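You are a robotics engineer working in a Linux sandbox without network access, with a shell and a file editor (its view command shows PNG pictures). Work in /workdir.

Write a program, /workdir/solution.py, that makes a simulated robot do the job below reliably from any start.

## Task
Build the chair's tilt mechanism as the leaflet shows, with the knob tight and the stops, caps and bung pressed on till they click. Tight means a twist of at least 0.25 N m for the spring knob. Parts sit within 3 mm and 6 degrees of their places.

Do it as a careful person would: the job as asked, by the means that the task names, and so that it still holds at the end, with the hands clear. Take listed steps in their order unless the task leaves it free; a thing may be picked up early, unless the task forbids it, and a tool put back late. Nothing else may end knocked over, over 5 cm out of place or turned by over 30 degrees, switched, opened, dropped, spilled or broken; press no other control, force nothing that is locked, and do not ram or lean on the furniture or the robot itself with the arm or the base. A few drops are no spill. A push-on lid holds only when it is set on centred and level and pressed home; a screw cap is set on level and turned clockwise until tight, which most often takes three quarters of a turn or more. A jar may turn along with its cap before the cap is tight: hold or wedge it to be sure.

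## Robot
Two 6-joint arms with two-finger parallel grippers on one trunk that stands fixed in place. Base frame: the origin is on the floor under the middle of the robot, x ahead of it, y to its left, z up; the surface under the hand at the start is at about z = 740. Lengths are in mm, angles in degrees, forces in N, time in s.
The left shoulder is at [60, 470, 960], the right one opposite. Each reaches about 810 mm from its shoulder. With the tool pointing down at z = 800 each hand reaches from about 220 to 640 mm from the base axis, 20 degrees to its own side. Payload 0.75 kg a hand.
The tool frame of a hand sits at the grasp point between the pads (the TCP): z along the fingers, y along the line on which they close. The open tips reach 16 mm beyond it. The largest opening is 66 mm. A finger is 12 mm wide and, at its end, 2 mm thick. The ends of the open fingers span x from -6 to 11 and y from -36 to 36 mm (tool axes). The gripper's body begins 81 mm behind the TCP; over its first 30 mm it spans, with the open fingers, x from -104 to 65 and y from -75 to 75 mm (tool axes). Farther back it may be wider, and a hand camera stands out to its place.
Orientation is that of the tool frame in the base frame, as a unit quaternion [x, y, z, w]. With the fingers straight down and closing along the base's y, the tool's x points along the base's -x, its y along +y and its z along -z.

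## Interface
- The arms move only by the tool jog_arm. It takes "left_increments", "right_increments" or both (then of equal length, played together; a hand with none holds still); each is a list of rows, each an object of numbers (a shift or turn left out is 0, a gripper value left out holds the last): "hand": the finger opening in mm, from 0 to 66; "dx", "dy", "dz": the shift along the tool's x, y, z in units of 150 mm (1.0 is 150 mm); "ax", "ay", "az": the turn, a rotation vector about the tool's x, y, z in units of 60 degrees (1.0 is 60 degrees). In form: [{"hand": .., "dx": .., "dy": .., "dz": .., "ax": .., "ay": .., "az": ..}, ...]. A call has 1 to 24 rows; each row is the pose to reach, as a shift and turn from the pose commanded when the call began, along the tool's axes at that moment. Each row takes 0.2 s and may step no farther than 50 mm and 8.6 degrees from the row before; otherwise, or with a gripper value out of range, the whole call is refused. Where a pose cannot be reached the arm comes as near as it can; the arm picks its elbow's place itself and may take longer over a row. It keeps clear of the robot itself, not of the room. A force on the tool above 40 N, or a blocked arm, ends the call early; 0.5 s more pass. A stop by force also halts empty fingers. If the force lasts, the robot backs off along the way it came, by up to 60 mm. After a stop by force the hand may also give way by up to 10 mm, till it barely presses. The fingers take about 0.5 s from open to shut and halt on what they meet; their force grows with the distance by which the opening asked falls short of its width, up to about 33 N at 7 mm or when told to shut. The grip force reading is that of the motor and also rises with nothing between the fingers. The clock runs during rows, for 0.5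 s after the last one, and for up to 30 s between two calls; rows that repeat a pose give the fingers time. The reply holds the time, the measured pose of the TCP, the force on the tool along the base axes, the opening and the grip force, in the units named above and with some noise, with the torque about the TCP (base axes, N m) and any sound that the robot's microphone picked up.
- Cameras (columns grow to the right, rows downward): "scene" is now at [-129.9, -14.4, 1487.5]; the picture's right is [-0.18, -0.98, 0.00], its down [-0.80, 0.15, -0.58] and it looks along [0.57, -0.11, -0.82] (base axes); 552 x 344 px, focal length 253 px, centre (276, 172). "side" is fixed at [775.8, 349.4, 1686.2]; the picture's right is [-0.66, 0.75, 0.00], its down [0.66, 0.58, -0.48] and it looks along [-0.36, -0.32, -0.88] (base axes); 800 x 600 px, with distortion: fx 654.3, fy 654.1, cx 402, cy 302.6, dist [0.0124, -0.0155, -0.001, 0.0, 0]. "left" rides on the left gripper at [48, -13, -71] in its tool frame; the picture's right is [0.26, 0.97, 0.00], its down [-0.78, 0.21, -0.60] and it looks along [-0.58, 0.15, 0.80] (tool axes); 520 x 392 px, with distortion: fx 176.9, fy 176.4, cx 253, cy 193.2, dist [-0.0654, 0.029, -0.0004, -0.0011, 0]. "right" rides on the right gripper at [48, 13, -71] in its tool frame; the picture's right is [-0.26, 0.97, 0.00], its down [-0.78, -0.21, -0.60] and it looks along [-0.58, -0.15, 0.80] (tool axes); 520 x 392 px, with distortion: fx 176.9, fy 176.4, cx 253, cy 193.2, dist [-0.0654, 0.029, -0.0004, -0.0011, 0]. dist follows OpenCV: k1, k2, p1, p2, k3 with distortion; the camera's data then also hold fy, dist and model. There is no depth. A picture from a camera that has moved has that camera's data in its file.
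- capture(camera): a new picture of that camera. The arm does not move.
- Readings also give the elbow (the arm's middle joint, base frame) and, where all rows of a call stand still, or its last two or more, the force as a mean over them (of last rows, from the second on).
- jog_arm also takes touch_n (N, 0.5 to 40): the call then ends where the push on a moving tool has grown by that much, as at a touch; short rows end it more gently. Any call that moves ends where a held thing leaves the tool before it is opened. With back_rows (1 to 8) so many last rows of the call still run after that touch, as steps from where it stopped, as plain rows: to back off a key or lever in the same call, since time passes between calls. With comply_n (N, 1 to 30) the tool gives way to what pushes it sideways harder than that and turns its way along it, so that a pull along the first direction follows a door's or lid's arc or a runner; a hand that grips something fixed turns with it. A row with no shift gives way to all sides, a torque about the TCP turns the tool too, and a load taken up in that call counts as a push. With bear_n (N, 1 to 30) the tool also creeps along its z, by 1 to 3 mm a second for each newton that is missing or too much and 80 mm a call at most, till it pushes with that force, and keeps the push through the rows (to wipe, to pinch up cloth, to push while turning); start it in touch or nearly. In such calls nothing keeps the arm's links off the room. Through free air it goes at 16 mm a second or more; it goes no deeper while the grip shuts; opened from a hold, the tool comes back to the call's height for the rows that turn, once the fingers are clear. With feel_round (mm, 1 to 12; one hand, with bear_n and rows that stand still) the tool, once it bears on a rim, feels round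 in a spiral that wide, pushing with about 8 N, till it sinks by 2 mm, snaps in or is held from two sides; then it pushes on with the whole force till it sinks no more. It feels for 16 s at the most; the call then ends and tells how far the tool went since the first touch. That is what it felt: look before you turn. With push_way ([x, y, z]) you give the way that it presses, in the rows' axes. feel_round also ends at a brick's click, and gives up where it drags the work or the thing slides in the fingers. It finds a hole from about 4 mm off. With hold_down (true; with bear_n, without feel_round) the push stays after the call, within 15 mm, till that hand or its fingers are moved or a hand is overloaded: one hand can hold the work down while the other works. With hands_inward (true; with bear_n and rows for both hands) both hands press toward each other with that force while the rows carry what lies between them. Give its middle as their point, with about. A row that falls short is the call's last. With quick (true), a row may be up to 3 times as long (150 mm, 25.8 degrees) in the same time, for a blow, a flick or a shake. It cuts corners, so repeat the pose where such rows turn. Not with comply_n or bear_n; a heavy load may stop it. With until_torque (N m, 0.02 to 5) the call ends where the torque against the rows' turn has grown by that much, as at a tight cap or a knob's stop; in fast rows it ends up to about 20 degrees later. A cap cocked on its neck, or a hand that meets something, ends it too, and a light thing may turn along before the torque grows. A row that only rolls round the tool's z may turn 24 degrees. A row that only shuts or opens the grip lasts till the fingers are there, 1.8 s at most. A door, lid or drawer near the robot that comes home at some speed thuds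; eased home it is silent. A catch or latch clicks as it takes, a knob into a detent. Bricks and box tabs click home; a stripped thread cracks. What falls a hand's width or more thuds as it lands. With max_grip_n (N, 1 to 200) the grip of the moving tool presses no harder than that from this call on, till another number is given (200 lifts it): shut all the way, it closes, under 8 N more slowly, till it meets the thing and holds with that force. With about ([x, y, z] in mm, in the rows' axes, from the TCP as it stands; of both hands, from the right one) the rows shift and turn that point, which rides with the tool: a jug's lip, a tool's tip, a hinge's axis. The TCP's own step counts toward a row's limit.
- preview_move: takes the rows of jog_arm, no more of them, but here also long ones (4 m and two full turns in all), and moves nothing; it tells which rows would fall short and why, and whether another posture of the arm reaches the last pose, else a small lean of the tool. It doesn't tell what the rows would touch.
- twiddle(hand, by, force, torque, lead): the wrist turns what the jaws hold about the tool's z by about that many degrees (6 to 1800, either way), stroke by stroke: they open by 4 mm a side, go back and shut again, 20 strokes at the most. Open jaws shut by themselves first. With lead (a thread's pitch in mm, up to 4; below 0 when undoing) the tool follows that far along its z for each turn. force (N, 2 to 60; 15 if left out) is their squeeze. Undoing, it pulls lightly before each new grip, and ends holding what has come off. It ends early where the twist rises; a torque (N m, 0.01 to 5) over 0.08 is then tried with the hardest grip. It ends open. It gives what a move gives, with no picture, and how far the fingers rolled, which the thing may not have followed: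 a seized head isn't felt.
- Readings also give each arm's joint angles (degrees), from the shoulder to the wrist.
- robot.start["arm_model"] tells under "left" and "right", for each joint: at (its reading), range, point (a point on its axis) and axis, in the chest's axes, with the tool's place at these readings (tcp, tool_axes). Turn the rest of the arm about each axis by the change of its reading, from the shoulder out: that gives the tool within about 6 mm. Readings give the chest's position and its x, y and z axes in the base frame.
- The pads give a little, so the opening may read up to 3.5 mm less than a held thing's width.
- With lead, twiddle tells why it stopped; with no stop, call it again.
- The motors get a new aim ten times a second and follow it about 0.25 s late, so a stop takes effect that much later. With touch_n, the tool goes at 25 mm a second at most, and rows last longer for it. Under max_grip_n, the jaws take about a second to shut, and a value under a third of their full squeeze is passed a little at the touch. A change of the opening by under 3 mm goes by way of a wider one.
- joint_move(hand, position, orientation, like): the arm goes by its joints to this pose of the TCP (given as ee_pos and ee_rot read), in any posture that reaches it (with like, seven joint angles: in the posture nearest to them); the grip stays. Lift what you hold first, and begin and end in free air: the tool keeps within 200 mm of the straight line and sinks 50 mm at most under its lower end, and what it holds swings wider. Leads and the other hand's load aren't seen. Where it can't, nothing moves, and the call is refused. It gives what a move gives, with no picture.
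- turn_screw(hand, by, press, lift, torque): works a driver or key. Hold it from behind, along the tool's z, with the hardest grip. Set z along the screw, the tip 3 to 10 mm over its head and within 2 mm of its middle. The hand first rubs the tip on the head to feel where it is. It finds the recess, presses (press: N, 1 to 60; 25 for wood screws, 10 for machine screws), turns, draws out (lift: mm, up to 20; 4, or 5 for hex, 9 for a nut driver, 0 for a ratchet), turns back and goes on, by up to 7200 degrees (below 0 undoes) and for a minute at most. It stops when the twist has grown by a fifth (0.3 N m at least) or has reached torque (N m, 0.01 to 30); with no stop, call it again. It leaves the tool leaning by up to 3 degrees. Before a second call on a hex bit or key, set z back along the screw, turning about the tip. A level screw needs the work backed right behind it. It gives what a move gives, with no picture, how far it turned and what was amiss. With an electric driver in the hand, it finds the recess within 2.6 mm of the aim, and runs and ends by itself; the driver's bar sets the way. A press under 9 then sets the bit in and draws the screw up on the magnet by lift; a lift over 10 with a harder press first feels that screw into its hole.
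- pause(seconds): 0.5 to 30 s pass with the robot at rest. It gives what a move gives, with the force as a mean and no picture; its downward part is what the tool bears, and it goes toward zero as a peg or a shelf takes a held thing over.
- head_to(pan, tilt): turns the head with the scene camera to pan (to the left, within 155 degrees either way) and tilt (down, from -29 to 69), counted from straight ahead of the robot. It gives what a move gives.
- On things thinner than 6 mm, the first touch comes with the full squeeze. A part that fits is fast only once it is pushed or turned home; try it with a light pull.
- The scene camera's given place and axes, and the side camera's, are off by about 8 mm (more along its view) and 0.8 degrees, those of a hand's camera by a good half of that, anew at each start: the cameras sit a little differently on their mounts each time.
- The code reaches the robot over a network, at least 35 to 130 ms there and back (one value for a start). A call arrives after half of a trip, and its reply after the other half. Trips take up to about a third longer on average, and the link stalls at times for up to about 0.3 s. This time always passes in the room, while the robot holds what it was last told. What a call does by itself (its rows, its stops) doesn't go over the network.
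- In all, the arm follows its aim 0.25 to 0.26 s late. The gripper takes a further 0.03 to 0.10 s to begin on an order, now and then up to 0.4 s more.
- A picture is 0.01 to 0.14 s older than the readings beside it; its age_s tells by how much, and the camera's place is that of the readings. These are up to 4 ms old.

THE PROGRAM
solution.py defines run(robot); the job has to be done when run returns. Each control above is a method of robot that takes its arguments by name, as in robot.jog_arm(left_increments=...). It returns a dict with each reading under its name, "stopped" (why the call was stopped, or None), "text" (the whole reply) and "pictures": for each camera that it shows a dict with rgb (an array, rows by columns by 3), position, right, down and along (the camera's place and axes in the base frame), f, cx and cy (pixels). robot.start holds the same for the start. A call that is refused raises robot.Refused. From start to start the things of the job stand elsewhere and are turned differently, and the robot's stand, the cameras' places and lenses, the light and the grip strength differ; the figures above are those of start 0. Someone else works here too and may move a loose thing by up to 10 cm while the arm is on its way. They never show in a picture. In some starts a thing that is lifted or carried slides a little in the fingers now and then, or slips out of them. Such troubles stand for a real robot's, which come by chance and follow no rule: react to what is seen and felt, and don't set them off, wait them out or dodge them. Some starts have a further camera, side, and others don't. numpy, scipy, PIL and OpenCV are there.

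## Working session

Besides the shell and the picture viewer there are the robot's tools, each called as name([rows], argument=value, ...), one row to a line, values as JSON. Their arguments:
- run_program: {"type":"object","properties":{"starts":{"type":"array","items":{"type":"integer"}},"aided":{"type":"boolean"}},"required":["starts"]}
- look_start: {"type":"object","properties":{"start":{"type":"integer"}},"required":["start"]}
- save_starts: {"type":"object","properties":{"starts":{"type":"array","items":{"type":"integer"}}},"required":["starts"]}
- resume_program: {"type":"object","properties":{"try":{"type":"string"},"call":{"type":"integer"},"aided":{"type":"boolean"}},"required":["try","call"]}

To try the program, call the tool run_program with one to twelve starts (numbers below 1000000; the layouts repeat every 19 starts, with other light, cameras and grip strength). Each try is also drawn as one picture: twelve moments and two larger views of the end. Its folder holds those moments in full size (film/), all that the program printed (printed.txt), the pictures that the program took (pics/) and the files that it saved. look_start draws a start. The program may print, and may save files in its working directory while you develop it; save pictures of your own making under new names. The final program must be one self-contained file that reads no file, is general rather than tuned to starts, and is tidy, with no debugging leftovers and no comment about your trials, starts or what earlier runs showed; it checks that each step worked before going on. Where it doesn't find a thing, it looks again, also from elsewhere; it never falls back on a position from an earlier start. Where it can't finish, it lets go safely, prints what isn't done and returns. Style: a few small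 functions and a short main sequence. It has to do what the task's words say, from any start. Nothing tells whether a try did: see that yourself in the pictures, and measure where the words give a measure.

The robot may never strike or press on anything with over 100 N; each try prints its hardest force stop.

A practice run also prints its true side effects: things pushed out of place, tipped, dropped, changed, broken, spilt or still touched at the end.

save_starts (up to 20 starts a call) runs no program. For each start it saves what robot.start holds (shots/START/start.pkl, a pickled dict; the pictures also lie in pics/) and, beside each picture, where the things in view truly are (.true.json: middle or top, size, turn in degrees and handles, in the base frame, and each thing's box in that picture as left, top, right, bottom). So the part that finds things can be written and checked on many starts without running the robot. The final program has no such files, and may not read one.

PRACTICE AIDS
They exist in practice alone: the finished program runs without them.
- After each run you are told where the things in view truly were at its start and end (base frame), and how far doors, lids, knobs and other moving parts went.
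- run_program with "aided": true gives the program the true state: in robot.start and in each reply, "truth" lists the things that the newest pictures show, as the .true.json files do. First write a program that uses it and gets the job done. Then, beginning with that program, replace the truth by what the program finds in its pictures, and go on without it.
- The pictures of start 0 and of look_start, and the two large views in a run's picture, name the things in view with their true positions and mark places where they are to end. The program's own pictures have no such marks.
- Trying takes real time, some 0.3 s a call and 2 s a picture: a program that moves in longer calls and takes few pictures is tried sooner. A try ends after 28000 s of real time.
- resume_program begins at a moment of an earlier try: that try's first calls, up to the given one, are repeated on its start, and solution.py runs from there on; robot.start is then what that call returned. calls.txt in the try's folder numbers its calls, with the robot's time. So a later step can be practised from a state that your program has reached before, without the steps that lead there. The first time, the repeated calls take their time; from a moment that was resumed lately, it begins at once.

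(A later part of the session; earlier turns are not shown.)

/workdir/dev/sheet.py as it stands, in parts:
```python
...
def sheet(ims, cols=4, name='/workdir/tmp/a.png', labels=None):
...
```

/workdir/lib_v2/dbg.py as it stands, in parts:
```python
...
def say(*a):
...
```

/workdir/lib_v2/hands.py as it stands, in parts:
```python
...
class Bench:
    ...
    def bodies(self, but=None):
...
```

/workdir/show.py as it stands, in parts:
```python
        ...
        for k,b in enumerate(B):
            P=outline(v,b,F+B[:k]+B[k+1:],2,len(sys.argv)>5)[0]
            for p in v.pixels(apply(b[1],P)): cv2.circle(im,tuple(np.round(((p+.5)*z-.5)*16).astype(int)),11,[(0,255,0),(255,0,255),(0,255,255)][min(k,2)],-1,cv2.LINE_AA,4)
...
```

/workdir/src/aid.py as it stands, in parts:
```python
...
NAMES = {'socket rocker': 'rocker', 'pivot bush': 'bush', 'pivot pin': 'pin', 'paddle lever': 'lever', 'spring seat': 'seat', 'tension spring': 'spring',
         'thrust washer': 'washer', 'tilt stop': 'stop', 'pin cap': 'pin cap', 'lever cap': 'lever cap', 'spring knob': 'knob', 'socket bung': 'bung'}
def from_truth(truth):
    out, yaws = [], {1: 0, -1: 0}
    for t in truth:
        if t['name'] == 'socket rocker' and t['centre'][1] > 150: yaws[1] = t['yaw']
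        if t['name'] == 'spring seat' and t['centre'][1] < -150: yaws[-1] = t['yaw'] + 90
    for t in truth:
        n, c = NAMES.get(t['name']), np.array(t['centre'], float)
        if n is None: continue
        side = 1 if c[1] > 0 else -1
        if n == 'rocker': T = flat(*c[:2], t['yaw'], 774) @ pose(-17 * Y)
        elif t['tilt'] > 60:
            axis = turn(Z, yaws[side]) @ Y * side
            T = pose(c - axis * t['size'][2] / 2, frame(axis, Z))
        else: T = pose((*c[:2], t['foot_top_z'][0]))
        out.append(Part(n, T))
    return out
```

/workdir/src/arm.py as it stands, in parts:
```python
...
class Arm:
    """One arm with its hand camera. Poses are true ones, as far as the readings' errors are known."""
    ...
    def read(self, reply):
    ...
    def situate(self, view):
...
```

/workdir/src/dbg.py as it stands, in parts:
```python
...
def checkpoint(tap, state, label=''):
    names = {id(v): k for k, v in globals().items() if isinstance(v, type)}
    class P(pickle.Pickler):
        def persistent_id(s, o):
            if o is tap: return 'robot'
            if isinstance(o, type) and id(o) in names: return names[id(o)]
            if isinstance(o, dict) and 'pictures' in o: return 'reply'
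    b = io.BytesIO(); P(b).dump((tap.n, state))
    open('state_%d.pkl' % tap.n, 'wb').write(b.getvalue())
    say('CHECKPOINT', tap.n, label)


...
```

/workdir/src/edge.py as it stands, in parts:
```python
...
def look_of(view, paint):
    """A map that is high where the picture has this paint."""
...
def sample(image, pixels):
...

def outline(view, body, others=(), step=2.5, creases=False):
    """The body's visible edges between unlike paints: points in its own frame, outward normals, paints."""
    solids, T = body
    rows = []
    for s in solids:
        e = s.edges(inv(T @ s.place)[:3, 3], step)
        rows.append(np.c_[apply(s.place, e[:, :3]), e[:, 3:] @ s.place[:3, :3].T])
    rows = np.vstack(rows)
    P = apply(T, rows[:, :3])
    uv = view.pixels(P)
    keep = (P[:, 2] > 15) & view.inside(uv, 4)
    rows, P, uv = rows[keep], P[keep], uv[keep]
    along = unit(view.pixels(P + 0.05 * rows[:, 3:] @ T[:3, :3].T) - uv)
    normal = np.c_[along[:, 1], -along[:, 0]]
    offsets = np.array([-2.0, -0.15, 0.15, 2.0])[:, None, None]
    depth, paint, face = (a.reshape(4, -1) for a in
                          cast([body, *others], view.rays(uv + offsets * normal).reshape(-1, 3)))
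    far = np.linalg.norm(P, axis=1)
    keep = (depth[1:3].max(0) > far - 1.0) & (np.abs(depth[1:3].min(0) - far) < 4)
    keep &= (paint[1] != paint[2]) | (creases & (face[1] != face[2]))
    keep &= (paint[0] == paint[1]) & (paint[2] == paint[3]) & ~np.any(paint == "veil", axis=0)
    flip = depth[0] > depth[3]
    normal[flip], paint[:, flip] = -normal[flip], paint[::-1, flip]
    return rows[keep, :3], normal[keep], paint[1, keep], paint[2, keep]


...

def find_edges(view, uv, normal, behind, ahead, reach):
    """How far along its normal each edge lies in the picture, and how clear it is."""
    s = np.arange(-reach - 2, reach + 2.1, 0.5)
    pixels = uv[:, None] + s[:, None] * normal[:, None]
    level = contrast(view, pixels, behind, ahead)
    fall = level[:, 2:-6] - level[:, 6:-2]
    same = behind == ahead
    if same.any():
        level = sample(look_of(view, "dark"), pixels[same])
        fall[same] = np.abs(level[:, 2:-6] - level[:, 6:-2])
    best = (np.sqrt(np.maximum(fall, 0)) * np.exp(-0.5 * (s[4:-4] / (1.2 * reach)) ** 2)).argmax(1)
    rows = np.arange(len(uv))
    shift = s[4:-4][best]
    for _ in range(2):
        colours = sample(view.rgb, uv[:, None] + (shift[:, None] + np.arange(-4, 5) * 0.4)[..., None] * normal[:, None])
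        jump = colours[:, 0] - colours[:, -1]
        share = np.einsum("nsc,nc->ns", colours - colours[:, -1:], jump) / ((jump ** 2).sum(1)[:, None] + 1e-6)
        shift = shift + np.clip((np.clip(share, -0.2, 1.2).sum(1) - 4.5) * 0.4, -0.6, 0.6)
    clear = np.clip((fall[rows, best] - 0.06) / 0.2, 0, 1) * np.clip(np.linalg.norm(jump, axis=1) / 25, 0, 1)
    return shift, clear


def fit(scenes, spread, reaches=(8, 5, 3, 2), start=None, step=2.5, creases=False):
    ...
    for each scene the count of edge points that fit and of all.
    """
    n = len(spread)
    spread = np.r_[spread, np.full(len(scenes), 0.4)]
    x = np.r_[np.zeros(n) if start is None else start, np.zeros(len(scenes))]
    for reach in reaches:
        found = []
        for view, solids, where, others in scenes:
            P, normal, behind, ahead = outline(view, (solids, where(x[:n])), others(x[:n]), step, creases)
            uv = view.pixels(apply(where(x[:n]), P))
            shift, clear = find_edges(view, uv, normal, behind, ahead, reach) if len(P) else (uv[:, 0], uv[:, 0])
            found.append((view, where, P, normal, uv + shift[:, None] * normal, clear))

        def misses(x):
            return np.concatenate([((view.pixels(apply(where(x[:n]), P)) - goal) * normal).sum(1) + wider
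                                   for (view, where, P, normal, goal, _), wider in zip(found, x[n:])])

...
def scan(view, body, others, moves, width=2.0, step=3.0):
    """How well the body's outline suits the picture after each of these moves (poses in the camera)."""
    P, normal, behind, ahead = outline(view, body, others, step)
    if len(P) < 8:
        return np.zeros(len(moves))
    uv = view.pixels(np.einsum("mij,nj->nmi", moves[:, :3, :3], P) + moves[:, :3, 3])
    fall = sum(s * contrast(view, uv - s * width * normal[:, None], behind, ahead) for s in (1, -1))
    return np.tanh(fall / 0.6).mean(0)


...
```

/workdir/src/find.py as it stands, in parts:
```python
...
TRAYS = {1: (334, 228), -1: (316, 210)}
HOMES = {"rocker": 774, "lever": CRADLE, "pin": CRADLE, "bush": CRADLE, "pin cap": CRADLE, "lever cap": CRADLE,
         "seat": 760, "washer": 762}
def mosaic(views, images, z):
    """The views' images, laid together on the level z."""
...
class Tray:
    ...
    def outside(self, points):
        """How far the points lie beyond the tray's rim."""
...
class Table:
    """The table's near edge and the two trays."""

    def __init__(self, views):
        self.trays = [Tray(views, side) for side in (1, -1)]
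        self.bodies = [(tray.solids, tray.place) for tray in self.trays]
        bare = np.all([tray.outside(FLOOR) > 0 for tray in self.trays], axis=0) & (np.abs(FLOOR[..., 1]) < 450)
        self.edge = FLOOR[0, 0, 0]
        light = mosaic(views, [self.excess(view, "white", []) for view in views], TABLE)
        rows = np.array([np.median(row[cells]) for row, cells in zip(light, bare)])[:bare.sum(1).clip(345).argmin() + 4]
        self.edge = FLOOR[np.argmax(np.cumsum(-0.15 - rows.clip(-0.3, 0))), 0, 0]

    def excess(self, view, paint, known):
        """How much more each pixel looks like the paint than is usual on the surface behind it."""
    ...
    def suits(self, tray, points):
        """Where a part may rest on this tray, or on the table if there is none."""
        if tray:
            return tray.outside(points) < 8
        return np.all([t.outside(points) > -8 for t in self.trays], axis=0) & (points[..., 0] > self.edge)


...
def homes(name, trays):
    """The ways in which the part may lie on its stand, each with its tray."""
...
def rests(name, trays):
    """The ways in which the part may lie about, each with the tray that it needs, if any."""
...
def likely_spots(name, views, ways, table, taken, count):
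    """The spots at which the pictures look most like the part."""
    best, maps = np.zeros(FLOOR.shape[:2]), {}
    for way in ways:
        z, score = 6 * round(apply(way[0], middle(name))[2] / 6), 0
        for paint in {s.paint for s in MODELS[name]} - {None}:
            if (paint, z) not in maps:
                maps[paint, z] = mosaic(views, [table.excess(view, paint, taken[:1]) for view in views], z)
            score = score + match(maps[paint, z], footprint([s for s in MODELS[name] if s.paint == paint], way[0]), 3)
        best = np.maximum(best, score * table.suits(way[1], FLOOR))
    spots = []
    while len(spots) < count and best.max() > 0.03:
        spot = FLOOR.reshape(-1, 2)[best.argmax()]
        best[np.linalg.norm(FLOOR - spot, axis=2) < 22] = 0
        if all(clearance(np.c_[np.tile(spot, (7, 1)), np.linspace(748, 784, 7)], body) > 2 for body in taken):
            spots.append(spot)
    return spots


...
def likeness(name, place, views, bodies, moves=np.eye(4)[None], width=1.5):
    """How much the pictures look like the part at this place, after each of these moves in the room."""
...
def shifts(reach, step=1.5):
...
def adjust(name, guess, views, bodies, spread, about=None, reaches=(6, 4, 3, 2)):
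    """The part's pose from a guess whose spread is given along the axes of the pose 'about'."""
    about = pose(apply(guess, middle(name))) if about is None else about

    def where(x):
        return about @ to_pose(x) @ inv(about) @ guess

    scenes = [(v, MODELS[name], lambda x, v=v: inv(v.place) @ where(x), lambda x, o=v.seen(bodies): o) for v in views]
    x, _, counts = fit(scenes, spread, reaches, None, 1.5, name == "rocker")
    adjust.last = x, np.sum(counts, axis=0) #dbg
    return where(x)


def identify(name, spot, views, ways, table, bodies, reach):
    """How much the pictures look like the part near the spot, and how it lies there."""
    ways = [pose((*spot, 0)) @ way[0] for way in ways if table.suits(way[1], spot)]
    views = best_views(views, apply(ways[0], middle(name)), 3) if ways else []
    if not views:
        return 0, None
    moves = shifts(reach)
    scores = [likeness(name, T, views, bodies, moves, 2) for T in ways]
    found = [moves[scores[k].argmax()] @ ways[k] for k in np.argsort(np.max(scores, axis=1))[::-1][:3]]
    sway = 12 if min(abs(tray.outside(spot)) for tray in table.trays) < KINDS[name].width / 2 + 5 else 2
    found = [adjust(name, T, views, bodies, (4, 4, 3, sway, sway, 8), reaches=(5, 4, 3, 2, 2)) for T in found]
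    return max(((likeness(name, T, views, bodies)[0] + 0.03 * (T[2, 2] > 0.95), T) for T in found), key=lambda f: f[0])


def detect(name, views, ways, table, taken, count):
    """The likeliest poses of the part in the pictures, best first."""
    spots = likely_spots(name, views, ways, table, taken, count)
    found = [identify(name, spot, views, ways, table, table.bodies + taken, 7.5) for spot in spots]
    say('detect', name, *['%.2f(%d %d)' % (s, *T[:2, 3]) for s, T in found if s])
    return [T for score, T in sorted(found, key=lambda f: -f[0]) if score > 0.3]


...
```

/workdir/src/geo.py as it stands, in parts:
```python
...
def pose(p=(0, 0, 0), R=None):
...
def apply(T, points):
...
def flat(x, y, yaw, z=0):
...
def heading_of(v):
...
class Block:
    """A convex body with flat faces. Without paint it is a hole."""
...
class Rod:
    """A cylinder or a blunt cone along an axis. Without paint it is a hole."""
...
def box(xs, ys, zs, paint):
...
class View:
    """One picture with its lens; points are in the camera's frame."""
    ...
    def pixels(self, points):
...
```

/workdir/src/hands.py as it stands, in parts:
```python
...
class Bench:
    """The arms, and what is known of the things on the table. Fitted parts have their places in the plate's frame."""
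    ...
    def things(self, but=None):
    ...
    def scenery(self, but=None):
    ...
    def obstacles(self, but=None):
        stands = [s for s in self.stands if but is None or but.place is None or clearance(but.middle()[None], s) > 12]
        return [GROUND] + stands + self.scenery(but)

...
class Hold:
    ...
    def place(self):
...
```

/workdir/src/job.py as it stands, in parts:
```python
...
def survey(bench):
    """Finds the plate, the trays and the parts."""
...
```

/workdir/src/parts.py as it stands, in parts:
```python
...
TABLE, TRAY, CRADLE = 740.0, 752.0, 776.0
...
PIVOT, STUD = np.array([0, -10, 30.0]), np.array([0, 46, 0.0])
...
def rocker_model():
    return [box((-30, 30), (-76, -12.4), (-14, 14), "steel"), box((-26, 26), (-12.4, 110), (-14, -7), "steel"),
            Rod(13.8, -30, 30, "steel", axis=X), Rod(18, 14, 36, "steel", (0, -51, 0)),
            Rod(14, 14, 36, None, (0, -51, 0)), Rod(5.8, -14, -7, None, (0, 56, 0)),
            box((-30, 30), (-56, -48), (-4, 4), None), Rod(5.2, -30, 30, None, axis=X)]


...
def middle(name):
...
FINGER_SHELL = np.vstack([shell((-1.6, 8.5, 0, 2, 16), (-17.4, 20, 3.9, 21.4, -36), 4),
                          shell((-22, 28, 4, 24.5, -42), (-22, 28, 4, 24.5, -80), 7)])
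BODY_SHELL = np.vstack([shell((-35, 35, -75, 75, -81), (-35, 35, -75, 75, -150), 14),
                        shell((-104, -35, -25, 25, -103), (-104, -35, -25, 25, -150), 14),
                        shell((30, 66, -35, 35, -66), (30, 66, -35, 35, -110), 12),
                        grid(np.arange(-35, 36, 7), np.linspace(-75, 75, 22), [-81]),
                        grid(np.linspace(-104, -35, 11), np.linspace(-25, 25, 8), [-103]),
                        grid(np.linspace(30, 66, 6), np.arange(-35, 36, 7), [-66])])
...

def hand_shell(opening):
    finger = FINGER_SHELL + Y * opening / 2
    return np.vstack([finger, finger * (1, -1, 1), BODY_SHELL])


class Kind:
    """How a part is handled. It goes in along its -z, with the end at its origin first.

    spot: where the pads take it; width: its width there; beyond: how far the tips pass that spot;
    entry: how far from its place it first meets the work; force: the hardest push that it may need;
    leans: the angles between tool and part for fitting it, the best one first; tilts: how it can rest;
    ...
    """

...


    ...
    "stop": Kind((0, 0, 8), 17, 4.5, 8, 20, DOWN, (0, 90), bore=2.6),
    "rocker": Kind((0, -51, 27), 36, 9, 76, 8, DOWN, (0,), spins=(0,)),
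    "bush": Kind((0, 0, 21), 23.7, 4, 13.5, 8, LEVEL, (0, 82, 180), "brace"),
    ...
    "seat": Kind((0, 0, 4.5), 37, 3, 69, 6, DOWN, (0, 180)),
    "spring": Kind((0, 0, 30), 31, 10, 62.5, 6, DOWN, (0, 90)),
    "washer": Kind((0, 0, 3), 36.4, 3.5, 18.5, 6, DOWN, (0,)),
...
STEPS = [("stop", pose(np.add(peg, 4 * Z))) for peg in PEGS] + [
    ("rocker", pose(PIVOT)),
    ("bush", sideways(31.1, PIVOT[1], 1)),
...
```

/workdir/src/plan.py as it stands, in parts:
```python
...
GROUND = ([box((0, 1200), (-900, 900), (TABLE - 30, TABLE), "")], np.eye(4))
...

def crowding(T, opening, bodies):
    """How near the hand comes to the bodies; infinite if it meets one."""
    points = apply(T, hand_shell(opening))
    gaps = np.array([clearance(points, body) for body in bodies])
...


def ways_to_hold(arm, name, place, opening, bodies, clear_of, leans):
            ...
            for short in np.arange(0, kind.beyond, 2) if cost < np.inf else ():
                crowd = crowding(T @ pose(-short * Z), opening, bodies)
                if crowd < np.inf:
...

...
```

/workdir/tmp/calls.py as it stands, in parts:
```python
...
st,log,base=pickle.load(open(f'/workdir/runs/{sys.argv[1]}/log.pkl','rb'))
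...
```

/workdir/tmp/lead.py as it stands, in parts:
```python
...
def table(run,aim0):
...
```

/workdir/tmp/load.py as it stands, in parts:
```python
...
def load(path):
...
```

```bash
cd /workdir; python tmp/calls.py 042_start19 286 326 | awk '{for(i=1;i<=NF;i++) if($i=="gap") printf "%s:%s ",$1,$(i+1)}'; echo; python tmp/calls.py 042_start2 310 334 | awk '{for(i=1;i<=NF;i++) if($i=="gap") printf "%s:%s ",$1,$(i+1)}'; echo; grep -E "=====|seated|held" runs/042_start2/out.txt | python -c "
import sys,re
for l in sys.stdin:
    l=re.sub(r'\s+',' ',l);print(l,end='\n' if 'seated' in l else '')" | sed -n 4,13p | cut -c1-420
```

```text
286:35.7 287:35.7 288:35.7 289:35.7 290:35.7 291:35.7 292:35.7 293:35.7 294:35.7 295:35.7 296:35.7 297:35.7 298:36.0 299:36.0 300:36.4 301:36.4 302:36.4 303:36.4 304:36.7 305:36.7 306:37.1 307:37.1 308:37.1 309:37.1 310:37.7 311:37.4 312:38.1 313:38.4 314:38.4 315:38.4 316:38.4 317:38.4 318:38.1 320:37.7 321:37.1 322:35.7 323:35.7 324:35.7 325:35.7 326:35.7 
310:35.5 311:35.5 313:35.5 314:35.5 315:35.5 316:35.5 317:35.5 318:35.5 319:35.5 320:35.5 321:35.5 322:35.5 323:35.5 324:35.5 325:35.5 326:35.5 327:35.5 328:35.5 329:35.5 330:35.5 331:35.5 332:35.5 333:35.5 
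===== 3 rocker #287  held [ 0.1 -0.4 -0.5 -0.1 0.9 0.2] [264 449] [0.3]  held [-0.1 0.2 -0.4 0.5 1.3 0.2] [292 441] [0.4]  held [ 0.3 0.1 -1.1 1.2 1.2 0.3] [315 413] [0.9]  seated [ 0. 0.7 2.1 0.7 -0.3 -0.4] [463 529] [0.8] 
===== 4 bush #338  held [ 0.9 0.2 0.1 -0.1 -0.1 0.1] [31 74] [0.3]  held [ 1.1 0.3 -0.1 -0. -0.1 0.1] [64 76] [0.8]  held [ 0.5 -0.2 0.3 0. -0.2 -0. ] [31 38] [0.5]  seated [-0. 0.3 1.5 -0. -0.1 -0. ] [53 63] [0.7] 
===== 5 bush #395  held [ 0.7 0.1 -0.1 -0. 0.1 0. ] [54 57] [0.9]  held [ 0.6 0.2 -0.4 -0. 0. 0.1] [72 77] [0.9]  held [ 0.1 0.3 0. 0. 0.2 -0. ] [32 43] [0.7] ===== 6 pin #441  held [-0.3 0.1 0.4 -0. -0.1 0.1] [85 93] [0.8]  held [-0.3 0. 0.5 -0.1 -0.2 0.2] [85 92] [0.7]  held [-0.1 0.2 0.2 -0. -0. 0. ] [5 6] [0.]  held [-0.6 0.2 0.9 -0.1 0.2 0.2] [ 82 103] [0.7]  held [ 0. 0.1 0.5 0. 0.4 -0. ] [32 42] [0.8] ===== 7 
===== 8 lever #551  held [-0.1 -0.1 0.2 -0. 0. 0.1] [36 47] [0.6]  held [ 0.3 -0.2 0.5 -0.2 0.3 0.3] [72 81] [0.8]  held [-1. -0.3 -0.5 -0. 0. 0. ] [10 15] [0.8]  held [ 0.8 -0.3 1.5 -0.2 0.8 0.4] [83 95] [0.8]  held [ 1. -0.3 1.8 -0. 0.8 0.1] [44 49] [0.9] ===== 9 lever cap #615  held [ 0.8 -0.3 -0.4 0. 0.1 -0. ] [32 55] [0.3]  held [ 0.9 -0.5 -0.3 0.1 0.2 -0.1] [46 57] [0.6]  held [ 0.7 -0.5 -0.1 0. 0. -0. ] [34 58
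===== 10 seat #660  held [ 0.6 0.2 -0. -0.1 -0.1 -0. ] [67 77] [0.6]  held [ 0.7 0.2 -0.1 -0.1 -0.3 -0. ] [68 79] [0.7]  held [-0.3 -0. 0.4 0. 0.3 0. ] [36 57] [0.9]  seated [-0.3 -0.4 1.6 0. -0. -0. ] [69 70] [1.] 
===== 11 spring #707  held [ 0.4 -0.5 -1.5 0.2 -1.1 0. ] [56 83] [0.8]  held [ 0.6 -0.3 -1.5 0. -0.3 0. ] [59 86] [0.7]  held [ 0.7 -0.1 -1. -0. -0.2 -0. ] [48 66] [0.8]  seated [ 0.1 2. 2.5 -0.4 -0.3 -0. ] [42 78] [0.5] 
===== 12 washer #752  held [ 0.2 0.1 0.4 -0. 0.1 -0. ] [43 80] [0.4]  held [ 0.2 0.1 0.3 -0. 0. -0. ] [36 69] [0.4]  held [ 0.1 -0.1 0.4 -0. -0. -0. ] [24 64] [0.3] ===== 12 washer #797 ===== 12 washer #945 ===== 12 washer #1059 
```

```bash
cd /workdir; cp -r src src_042; python - <<'E'
def sub(f,*pairs):
    s=open('src/'+f).read()
    for a,b in zip(pairs[::2],pairs[1::2]):
        assert s.count(a)==1,(f,a,s.count(a))
        s=s.replace(a,b)
    open('src/'+f,'w').write(s)
open('tmp/sub.py','w').write('''def sub(f,*pairs):
    s=open('/workdir/src/'+f).read()
    for a,b in zip(pairs[::2],pairs[1::2]):
        assert s.count(a)==1,(f,a,s.count(a))
        s=s.replace(a,b)
    open('/workdir/src/'+f,'w').write(s)
''')
sub('edge.py','''    same = behind == ahead
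    if same.any():
        level = sample(look_of(view, "dark"), pixels[same])
        fall[same] = np.abs(level[:, 2:-6] - level[:, 6:-2])
''','''    faint = (behind == ahead) | on_grey(behind, ahead)
    if faint.any():
        level = sample(look_of(view, "dark"), pixels[faint])
        fall[faint] = np.maximum(fall[faint], np.abs(level[:, 2:-6] - level[:, 6:-2]) * (fall[faint] > -0.3))
''','''def find_edges(''','''def on_grey(behind, ahead):
    """The edges at which a grey part may lie on grey ground, which may be lighter or darker than the part."""
    return np.isin(behind, ("steel", "white")) & (ahead == "")


def find_edges(''','''    return np.tanh(fall / 0.6).mean(0)
''','''    faint = on_grey(behind, ahead)
    if faint.any():
        across, along = (np.abs(sum(s * sample(look_of(view, "dark"), uv[faint] + s * width * way[faint, None]) for s in (1, -1)))
                         for way in (normal, normal[:, ::-1] * (1, -1)))
        fall[faint] = np.where(fall[faint] > -0.3, np.maximum(fall[faint], 2.4 * (across - along)), fall[faint])
    return np.tanh(fall / 0.6).mean(0)
''')
sub('parts.py','''    return [box((-30, 30), (-76, -12.4), (-14, 14), "steel"), box((-26, 26), (-12.4, 110), (-14, -7), "steel"),
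            Rod(13.8, -30, 30, "steel", axis=X), Rod(18, 14, 36, "steel", (0, -51, 0)),
            Rod(14, 14, 36, None, (0, -51, 0)), Rod(5.8, -14, -7, None, (0, 56, 0)),
            box((-30, 30), (-56, -48), (-4, 4), None), Rod(5.2, -30, 30, None, axis=X)]
''','''    barrel, socket = (0, -56, 14), (0, -107, 0)
    return [box((-30, 30), (-132, -68.4), (0, 28), "steel"), box((-26, 26), (-68.4, 54), (0, 7), "steel"),
            Rod(13.8, -30, 30, "steel", barrel, X), Rod(18, 28, 50, "steel", socket), Rod(14, 28, 50, None, socket),
            Rod(5.8, 0, 7, None), box((-30, 30), (-112, -104), (10, 18), None), Rod(5.2, -30, 30, None, barrel, X)]
''','''def hand_shell(opening):
    finger = FINGER_SHELL + Y * opening / 2
    return np.vstack([finger, finger * (1, -1, 1), BODY_SHELL])
''','''def hand_shell(openings):
    finger = np.vstack([FINGER_SHELL + Y * opening / 2 for opening in np.ravel(openings)])
    return np.vstack([finger, finger * (1, -1, 1), BODY_SHELL])
''','Kind((0, -51, 27), 36','Kind((0, -107, 41), 36','31, 10, 62.5, 6','31, 10, 5.5, 6','("rocker", pose(PIVOT)),','("rocker", pose(STUD + 16 * Z)),',
'entry: how far from its place it first meets the work','entry: how far from its place it meets the rim that it must pass')
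sub('aid.py',"T = flat(*c[:2], t['yaw'], 774) @ pose(-17 * Y)","T = flat(*c[:2], t['yaw'], 760) @ pose(39 * Y)")
sub('find.py','"rocker": 774','"rocker": 760',
'''    """The table's near edge and the two trays."""
''','''    """The table's near edge, the two trays, and the room that the leaflet takes behind them."""
''','''        bare = np.all(''','''        self.back = max(tray.place[0, 3] + tray.half[0] for tray in self.trays) + 20
        self.centre = np.mean([tray.place[1, 3] for tray in self.trays])
        wedge = [(self.back + x, self.centre + y, TABLE + z) for x, z in ((0, 0), (200, 0), (145, 260)) for y in (-250, 250)]
        self.leaflet = ([Block(wedge, "")], np.eye(4))
        bare = np.all(''','''        return np.all([t.outside(points) > -8 for t in self.trays], axis=0) & (points[..., 0] > self.edge)
''','''        behind = (points[..., 0] > self.back + 10) & (np.abs(points[..., 1] - self.centre) < 190)
        return np.all([t.outside(points) > -8 for t in self.trays], axis=0) & (points[..., 0] > self.edge) & ~behind
''','''    moves = shifts(reach)
    scores = [likeness(name, T, views, bodies, moves, 2) for T in ways]
''','''    moves = shifts(reach, max(1.5, reach / 18))
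    scores = [likeness(name, T, views, bodies, moves, 2 + reach // 30) for T in ways]
''','''def detect(name, views, ways, table, taken, count):
    """The likeliest poses of the part in the pictures, best first."""
    spots = likely_spots(name, views, ways, table, taken, count)
    found = [identify(name, spot, views, ways, table, table.bodies + taken, 7.5) for spot in spots]
''','''def detect(name, views, ways, table, taken, count, near=None):
    """The likeliest poses of the part in the pictures, best first. A spot that it should be near is searched closely."""
    spots = [(spot, 7.5) for spot in likely_spots(name, views, ways, table, taken, count)] + [(near, 54)] * (near is not None)
    found = [identify(name, spot[:2], views, ways, table, table.bodies + taken, reach) for spot, reach in spots]
''')
sub('plan.py','''def crowding(T, opening, bodies):
    """How near the hand comes to the bodies; infinite if it meets one."""
    points = apply(T, hand_shell(opening))''','''def crowding(T, openings, bodies):
    """How near the hand comes to the bodies; infinite if it meets one."""
    points = apply(T, hand_shell(openings))''','crowd = crowding(T @ pose(-short * Z), opening, bodies)','crowd = crowding(T @ pose(-short * Z), (kind.width, opening), bodies)')
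sub('hands.py','return [GROUND] + stands','return [GROUND, self.table.leaflet] + stands')
sub('dbg.py',"say('CHECKPOINT', tap.n, label)","say('CHECKPOINT', tap.n, label, 'cpu', round(time.process_time()))")
E
cat > tmp/rp.py <<'E'
import sys,pickle,io;sys.path.insert(0,'/workdir/src');sys.path.append('/workdir/dev')
import job,arm as A,dbg,find,hands,survey,plan,aid
from job import *
from aid import NAMES
def _say(*a): print(*a)
for m in (job,A,dbg,find,hands,survey,plan): m.say=_say
class Run:
    def __init__(s,run,state=None):
        import glob
        d=f'/workdir/runs/{run}/';s.start,s.log,s.base=pickle.load(open(d+'log.pkl','rb'));s.notes=pickle.load(open(d+'notes.pkl','rb'))
        L=sorted(int(f.split('_')[-1][:-4]) for f in glob.glob(d+'state_*.pkl'));state=max([L[0]]+[k for k in L if k<=(state or 0)])
        class U(pickle.Unpickler):
            def persistent_load(_,k): return None if k=='robot' else s.start if k=='reply' else getattr(job,k)
        s.b=U(open(d+f'state_{state}.pkl','rb')).load()[1]['bench']
        t=s.b.table
        if not hasattr(t,'back'):
            t.back=max(tray.place[0,3]+tray.half[0] for tray in t.trays)+20;t.centre=np.mean([tray.place[1,3] for tray in t.trays])
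    def entry(s,n): return s.log[n-1-s.base]
    def view(s,n):
        name,k,o=s.entry(n);a=s.b.arms[k['camera']=='right'];m=n
        while s.entry(m)[0]!='jog_arm': m-=1
        a.read(s.entry(m)[2]);v=View(o['pictures'][a.hand]);v.q,v.gap,v.arm,v.truth,v.n=a.q,a.gap,a,o.get('truth'),n
        return a.situate(v)
    def views(s,a,b): return [s.view(n) for n in range(a,b+1) if s.entry(n)[0]=='capture' and s.entry(n)[1]['camera']!='scene']
E
cat > tmp/t1.py <<'E'
from rp import *
import time
for run,st,name,a,b,c,spot in (('042_start19',319,'rocker',333,335,350,(532,93)),('042_start15',258,'rocker',265,267,281,(522,307)),('042_start2',797,'washer',810,812,826,(509,-280))):
    r=Run(run,st);B=r.b;p=[p for p in B.loose if p.name==name][0];ways=rests(name,B.table.trays)+homes(name,B.table.trays)
    print(run,[t['centre'] for t in r.view(b).truth if NAMES.get(t['name'])==name])
    for V in (r.views(a,b),r.views(b+1,c)):
        for off in ((0,0),(30,-25)):
            t0=time.time();s,T=identify(name,np.add(spot,off),V,ways,B.table,B.scenery(p),54 if off[0] else 13.5);print(len(V),off,round(s,2),apply(T,middle(name)),heading_of(T[:,0]).round(),round(time.time()-t0,1))
        t0=time.time();detect(name,V,ways,B.table,B.things(p),4);print(round(time.time()-t0,1))
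E
cd tmp; OMP_NUM_THREADS=1 python t1.py
```

```text
042_start19 [[532.0, 93.0, 765.0]]
2 (0, 0) 0.4 [532.6  94.8 765.8] -93.0 4.3
2 (30, -25) 0.28 [537.4 121.9 764.7] -86.0 5.2
detect rocker 0.31(699 -299) 0.37(727 -337) 0.32(698 -93) 0.45(752 -242)
9.7
7 (0, 0) 0.45 [533.1  95.2 766. ] -93.0 5.6
7 (30, -25) 0.43 [533.4  95.7 766.7] -93.0 10.7
detect rocker 0.06(556 -262) 0.11(435 -335) 0.08(581 -244)
15.0
042_start15 [[551.0, 310.0, 785.0]]
2 (0, 0) 0.11 [528.1 311.1 784.3] -1.0 3.9
2 (30, -25) 0.57 [555.  309.  784.6] -5.0 4.6
detect rocker 0.11(555 352) 0.30(552 348) 0.08(567 375) 0.16(575 285)
11.7
6 (0, 0) 0.12 [524.5 316.2 780.5] 83.0 5.6
6 (30, -25) 0.54 [554.4 309.6 785.7] -6.0 10.4
detect rocker 0.47(558 347) 0.35(561 366) 0.48(638 -177) 0.35(558 337)
15.9
042_start2 [[510.0, -277.0, 742.0]]
2 (0, 0) 0.78 [ 510.4 -279.5  745.1] -0.0 0.2
2 (30, -25) 0.85 [ 511.7 -277.7  743.6] -0.0 0.1
detect washer 0.06(460 -118) 0.45(461 -90) 0.08(478 -308)
0.4
6 (0, 0) 0.76 [ 509.  -279.7  749.9] 0.0 0.4
6 (30, -25) 0.73 [ 509.9 -278.7  743.2] 0.0 0.2
detect washer 0.40(455 -86) 0.28(457 -110) 0.11(358 17) 0.49(559 111)
1.0
```

```bash
cd /workdir/tmp; python - <<'E'
from sub import sub
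sub('edge.py','def outline(view, body, others=(), step=2.5, creases=False):','def outline(view, body, others=(), step=2.5):',
'''    """The body's visible edges between unlike paints: points in its own frame, outward normals, paints."""
    solids, T = body
    rows = []
''','''    """The body's visible edges between unlike paints, and the creases of bare steel: points, outward normals, paints."""
    solids, T = body
    rows, creases = [], all(s.paint in ("steel", None) for s in solids)
''','''def on_grey(behind, ahead):
    """The edges at which a grey part may lie on grey ground, which may be lighter or darker than the part."""
    return np.isin(behind, ("steel", "white")) & (ahead == "")
''','''def grey_on_grey(behind, ahead):
    """The edges at which either side may be the lighter one."""
    return (behind == ahead) | (np.isin(behind, ("steel", "white")) & (ahead == ""))
''','faint = (behind == ahead) | on_grey(behind, ahead)','faint = grey_on_grey(behind, ahead)','    faint = on_grey(behind, ahead)','    faint = grey_on_grey(behind, ahead)',
'step=2.5, creases=False):\n    """Moves','step=2.5):\n    """Moves','step, creases)','step)')
sub('find.py','None, 1.5, name == "rocker")','None, 1.5)','table.excess(view, paint, taken[:1])','table.excess(view, paint, taken)',
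'''        self.bodies = [(tray.solids, tray.place) for tray in self.trays]
        self.back = max(tray.place[0, 3] + tray.half[0] for tray in self.trays) + 20
        self.centre = np.mean([tray.place[1, 3] for tray in self.trays])
        wedge = [(self.back + x, self.centre + y, TABLE + z) for x, z in ((0, 0), (200, 0), (145, 260)) for y in (-250, 250)]
        self.leaflet = ([Block(wedge, "")], np.eye(4))
''','''        behind = max(tray.place[0, 3] + tray.half[0] for tray in self.trays), np.mean([tray.place[1, 3] for tray in self.trays])
        self.bodies = [(tray.solids, tray.place) for tray in self.trays] + [(LEAFLET, flat(*behind, 0, TABLE))]
''','''        behind = (points[..., 0] > self.back + 10) & (np.abs(points[..., 1] - self.centre) < 190)
''','','(points[..., 0] > self.edge) & ~behind','(points[..., 0] > self.edge)',
'HOMES = {','LEAFLET = [Block([(x, y, z) for x, z in ((20, 0), (220, 0), (165, 260)) for y in (-275, 215)], "veil")]\nHOMES = {')
sub('hands.py','return [GROUND, self.table.leaflet] + stands','return [GROUND] + stands')
s=open('rp.py').read()
s=s.replace("""        if not hasattr(t,'back'):
            t.back=max(tray.place[0,3]+tray.half[0] for tray in t.trays)+20;t.centre=np.mean([tray.place[1,3] for tray in t.trays])""","""        if len(t.bodies)<3:
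            t.bodies.append((LEAFLET,flat(max(tray.place[0,3]+tray.half[0] for tray in t.trays),np.mean([tray.place[1,3] for tray in t.trays]),0,TABLE)))""")
open('rp.py','w').write(s)
E
sed -i 's/2,len(sys.argv)>5)/2)/' ../show.py; OMP_NUM_THREADS=1 python t1.py
```

```text
042_start19 [[532.0, 93.0, 765.0]]
2 (0, 0) 0.49 [532.4  94.7 766.1] -93.0 7.4
2 (30, -25) 0.37 [533.4  94.8 767. ] -93.0 9.6
detect rocker 0.11(387 -15) 0.23(500 -4) 0.07(586 280) 0.25(470 -4)
14.0
7 (0, 0) 0.59 [533.1  95.2 766. ] -93.0 10.1
7 (30, -25) 0.58 [533.4  95.7 766.7] -93.0 26.8
detect rocker 0.23(547 -271) 0.23(564 -338) 0.28(465 -200) 0.20(558 -266)
25.0
042_start15 [[551.0, 310.0, 785.0]]
2 (0, 0) 0.17 [533.2 311.8 778.5] 1.0 6.6
2 (30, -25) 0.63 [555.  309.  784.7] -6.0 9.9
detect rocker 0.15(555 352) 0.46(553 348) 0.18(565 372) 0.15(530 386)
15.7
6 (0, 0) 0.25 [534.2 308.2 785. ] 10.0 8.2
6 (30, -25) 0.61 [554.4 309.6 785.6] -6.0 20.6
detect rocker 0.57(558 348) 0.33(561 366) 0.37(558 337) 0.28(560 345)
19.0
042_start2 [[510.0, -277.0, 742.0]]
2 (0, 0) 0.78 [ 510.4 -279.5  745.1] -0.0 0.2
2 (30, -25) 0.85 [ 511.7 -277.7  743.6] -0.0 0.1
detect washer 0.09(553 -364) 0.45(461 -90) 0.06(564 -491) 0.12(460 -117)
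0.6
6 (0, 0) 0.76 [ 509.  -279.7  749.9] 0.0 0.3
6 (30, -25) 0.73 [ 509.9 -278.7  743.2] 0.0 0.2
detect washer 0.47(455 -86) 0.49(559 111) 0.03(586 -436) 0.09(323 -499)
1.2
```

```bash
cd /workdir/tmp; cat > t2.py <<'E'
from rp import *
from sheet import sheet
r=Run('042_start2',797);B=r.b;p=[p for p in B.loose if p.name=='washer'][0]
V=r.views(813,826);t=B.table;print(t.edge,[x.place[:2,3] for x in t.trays],t.bodies[2][1][:2,3])
m=mosaic(V,[t.excess(v,'white',B.things(p)) for v in V],744)
c=np.dstack([mosaic(V,[v.rgb[...,k].copy() for v in V],744) for k in range(3)])
sheet([np.dstack([(128+200*m).clip(0,255).astype(np.uint8)]*3)[::-1,::-1],c.astype(np.uint8)[::-1,::-1]],2)
E
python t2.py
```

```text
225.0 [array([437.5, 217.5]), array([ 437.5, -432.5])] [ 604.5 -107.5]
```

View /workdir/tmp/a.png

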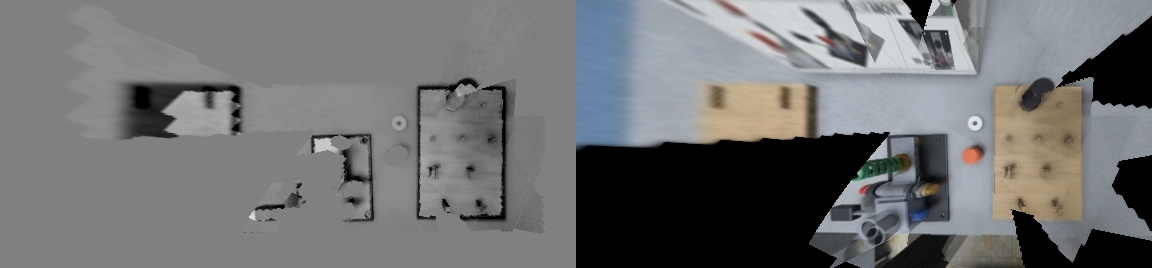

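```bash
cd /workdir/tmp; python - <<'E'
from sub import sub
sub('find.py','table.excess(view, paint, taken) for','table.excess(view, paint, taken).clip(0) for',
'''def detect(name, views, ways, table, taken, count, near=None):
    """The likeliest poses of the part in the pictures, best first. A spot that it should be near is searched closely."""
    spots = [(spot, 7.5) for spot in likely_spots(name, views, ways, table, taken, count)] + [(near, 54)] * (near is not None)
    found = [identify(name, spot[:2], views, ways, table, table.bodies + taken, reach) for spot, reach in spots]
''','''def detect(name, views, ways, table, taken, count):
    """The likeliest poses of the part in the pictures, best first."""
    spots = likely_spots(name, views, ways, table, taken, count)
    found = [identify(name, spot, views, ways, table, table.bodies + taken, 7.5) for spot in spots]
''')
E
cat load.py; cat > sv.py <<'E'
from rp import *
import time,glob
from load import load
for m in (job,find): m.say=lambda *a:None
for run in sys.argv[1:]:
    t0=time.time()
    if run.startswith('041'):
        plate,views,close,truth=load(f'/workdir/runs/{run}/views.pkl');B=Bench.__new__(Bench);B.robot=None
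        B.arms=[Arm(type('R',(),{'start':pickle.load(open('/workdir/shots/0/start.pkl','rb'))}),h) for h in('left','right')]
    else:
        r=Run(run);B=r.b;n=min(int(f.split('_')[-1][:-4]) for f in glob.glob(f'/workdir/runs/{run}/state_*'));views=r.views(1,n)[-26:];plate=B.plate;truth=views[-1].truth
        T={}
        for v in views:
            for t in v.truth: T[t['name'],round(t['centre'][0]/30),round(t['centre'][1]/30)]=t
        truth=list(T.values())
    B.loose,B.fitted,B.stands,B.zone=[],[],[],[]
    job.calibrate=lambda *a:(plate,views);job.survey(B);out=[]
    for p in B.loose:
        L=[t for t in truth if NAMES.get(t['name'])==p.name]
        e=min([np.linalg.norm(p.middle()-t['centre']) for t in L]+[999]) if p.place is not None else 999
        if e>7: out.append((p.name,round(e)))
    print(run,out,B.table.edge,B.site[:2,3],round(time.time()-t0))
E
(OMP_NUM_THREADS=1 python sv.py 042_start{2,15,19} 041_start{19,22} & OMP_NUM_THREADS=1 python sv.py 041_start{23,28,35,36,37}; wait) 2>&1 | tail -12
```

```text
import sys,glob,pickle;sys.path.insert(0,'/workdir/src');sys.path.append('/workdir/dev')
from find import *
from sheet import sheet
def view_of(p):
    v=View.__new__(View);rgb,v.f,v.centre,v.dist,v.place,Ts,v.q,v.white=p
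    v.rgb=rgb.astype(np.float32);v.maps={};v.veils=[(FINGERS[k],T) for k,T in zip((-1,1),Ts)]+[RAIL];return v
def load(path):
    plate,views,close,truth=pickle.load(open(path+'/views.pkl','rb'))
    return plate,[view_of(p) for p in views],[(n,s,[view_of(p) for p in V],t,u) for n,s,V,t,u in close],truth
def picture(views,z=TRAY,p=3):
    S=W=0
    for v in views:
        im,w=overhead(v,v.rgb,z);w=w**p;S=S+im*w[...,None];W=W+w
    return (S/(W[...,None]+1e-12)).astype(np.uint8)[::-1,::-1]
NotADirectoryError: [Errno 20] Not a directory: '/workdir/runs/041_start23/views.pkl/views.pkl'
042_start2 [('spring', 14)] 225.0 [ 365. -130.] 23
042_start15 [] 182.5 [322.5 -30. ] 23
042_start19 [('lever', 7), ('knob', 9)] 275.0 [375. -80.] 22
Traceback (most recent call last):
  File "/workdir/tmp/sv.py", line 8, in <module>
    plate,views,close,truth=load(f'/workdir/runs/{run}/views.pkl');B=Bench.__new__(Bench);B.robot=None
                            ~~~~^^^^^^^^^^^^^^^^^^^^^^^^^^^^^^^^^^
  File "/workdir/tmp/load.py", line 8, in load
    plate,views,close,truth=pickle.load(open(path+'/views.pkl','rb'))
                                        ~~~~^^^^^^^^^^^^^^^^^^^^^^^^
NotADirectoryError: [Errno 20] Not a directory: '/workdir/runs/041_start19/views.pkl/views.pkl'
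```

```bash
cd /workdir/tmp; sed -i "s#/workdir/runs/{run}/views.pkl'#/workdir/runs/{run}'#" sv.py; (OMP_NUM_THREADS=1 python sv.py 041_start{19,22,23} & OMP_NUM_THREADS=1 python sv.py 041_start{28,35,36,37}; wait) 2>&1 | tail -12; python o.py 042_start2 -1 -1 | cut -c1-150
```

```text
041_start19 [('knob', 10)] 275.0 [375. -80.] 32
041_start22 [('knob', 9)] 222.5 [332.5  40. ] 30
041_start23 [('spring', 8)] 180.0 [320. -70.] 31
041_start28 [('pin', 7), ('seat', 7), ('lever cap', 8), ('stop', 10)] 275.0 [ 405. -100.] 32
041_start35 [('rocker', 11), ('lever', 7), ('pin', 16), ('seat', 16), ('washer', 18), ('bush', 15), ('bush', 10), ('pin cap', 9), ('lever cap', 17), ('knob', 15), ('spring', 18), ('bung', 15), ('stop', 16), ('stop', 13), ('stop', 14)] 235.0 [375. -70.] 31
041_start36 [('rocker', 8), ('lever', 8), ('washer', 7), ('bush', 7), ('knob', 9), ('stop', 7), ('stop', 9), ('stop', 8)] 225.0 [355. -60.] 29
041_start37 [('lever', 9), ('pin', 11), ('seat', 10), ('washer', 11), ('bush', 10), ('lever cap', 9), ('spring', 7), ('bung', 15)] 220.0 [ 360. -120.] 30
85 84 80 91 92 24 93 98 88 99 91 54 92
errors [0.5 0.8 0.3 0.9 0.6 0.5] [3.1 2.6 0.8 1.8 1.6 1.3]
85 84 80 91 92 99 93 98 88 99 91 94 92
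errors [0.6 0.8 0.4 0.9 0.7 0.5] [3.2 2.5 1 1.8 2.1 1.3]
detect rocker 0.54(568 201 0.13(355 -416 0.29(568 218
detect lever 0.71(322 116 0.11(566 -236 0.51(322 103
detect pin 0.72(319 -365 0.51(319 -379 0.48(319 -350
detect seat 0.71(469 -362 0.12(299 -383 0.12(299 -417
detect washer 0.80(468 -504 0.10(316 -347 0.14(337 -340
detect bush 0.75(393 -354 0.67(398 185 0.30(526 -523 0.12(334 -484
detect pin cap 0.87(398 270 0.15(320 -304
detect lever cap 0.74(393 -441
detect knob 0.29(782 -241 0.87(561 -411 0.35(663 -52
detect spring 0.50(547 -518 0.47(565 -553 0.45(550 -523
detect bung 0.69(311 -315 0.60(305 -323 0.49(323 -299
detect stop 0.59(595 -73 0.77(436 384 0.78(634 176 0.05(310 -502 0.10(315 -384
edge 225.0 site [365 -130] trays [[437.5, 217.5], [437.5, -432.5]]
```

```bash
cd /workdir/tmp; python o.py 042_start2 10 11 2 | grep -E " u2|TRUE|true|grasp" | cut -c1-700; cd ..; python show.py 042_start2 707-752;  python show.py 042_start2 733,748,752 2 40,260,130,400
```

```text
true [-1.3 -1.9 1.7] tilt 0 0
grasp [0.5 1 1 -0.1 0.2 0.1] 37.0
     L[0.5 0.5 72.4] u0[0.5 0.5 69] u0[0.4 0.1 66.9] u0[0.2 0 64.8] u0[0.4 0 63.2] u2[0.3 -0.1 59.1] u2[0.4 0 53.9] u2[0.3 -0.3 44.3] u2[0.8 -0.1 34.7] u2[0.8 -0.1 23.4] u2[1.2 -0.1 13.4] u2[1.3 -0.2 3.7] u2[1.1 0 2] u2[1.1 0 2.1] u4[1.1 0 2] u6[1.1 0 2]
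TRUE seat [0.6 0 1] yaw -16.0 tilt 0 plate [371.0, -133.0] -88.0
true [-1.5 -2.4 3.5] tilt 0 1
true [-2.3 -1.5 -4.6] tilt 0 1
grasp [-0.2 1 0.1 0.1 0.1 0.2] 30.0
     L[1.3 -1.3 66.2] u0[1.4 -1.4 64.2] u0[1.7 -1.2 62.2] u0[1.7 -0.8 59.9] u0[0 -1 57.5] u2[0 3.1 50.2] u2[0.2 3.9 41.3] u2[0.2 5.2 30.1] u2[0.2 5.8 18.9] u2[0 5.5 8.4] u2[-0.1 4.2 3.1] u2[-0.5 3.1 2.7] u4[-0.5 3 2.7] u6[-0.4 3 2.7]
TRUE spring [4.5 -2.1 6.5] yaw 48.0 tilt 4 plate [371.0, -133.0] -88.0
707r* 710r 712r* 714r* 717r* 725r* 729r* 748r* 752r*Traceback (most recent call last):
  File "/workdir/show.py", line 15, in <module>
    v=View(list(log[i][2]['pictures'].values())[0]);im=cv2.resize((255*(v.rgb/255)**.7).astype(np.uint8),None,fx=z,fy=z,interpolation=cv2.INTER_CUBIC)
                ~~~~~~~~~^^^^^^^^^^^^
KeyError: 'pictures'
```

View /workdir/tmp/a.png

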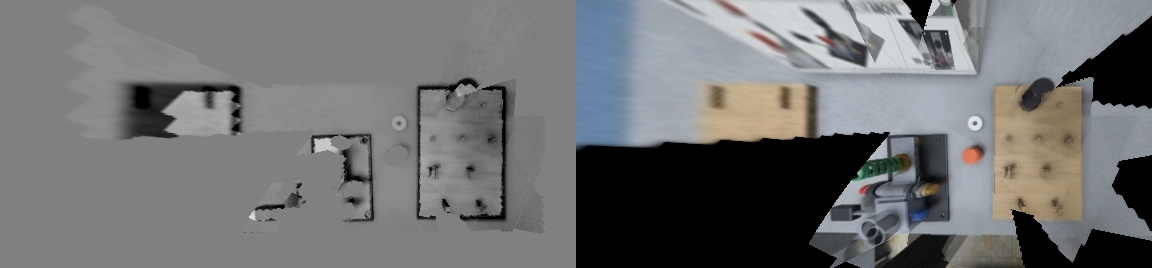

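```bash
cd /workdir; python show.py 042_start2 712,714,717,729,748,752 2 40,230,130,400; grep -A8 "take spring" runs/042_start2/out.txt | cut -c1-120
```

```text
take spring right 0.3 [ 550.5 -527.4  777.5] [   2.4    4.1   34.9   83.3 -144.3   11. ]
   first [-1.4  1.4 -2.7] [ 0.1 -0.1 -2.7  0.5  0.6  0.1] [ 92 108] [0.6]
   second [ 0.7 -0.5 -5.4  0.1  0.2  0. ] [146 151] [0.8]
   true [-2.3 -1.5 -4.6] tilt 0 1
   grasp [-0.2  1.   0.1  0.1  0.1  0.2] 30.0
   plate [ 1.  -0.7  0.2 -0.7 -0.6 -0.2] 198 199
   held [ 0.4 -0.5 -1.5  0.2 -1.1  0. ] [56 83] [0.8]
  land [-0.3 -1.3 -1. ]
  land [-0.2 -0.9  0.5]
```

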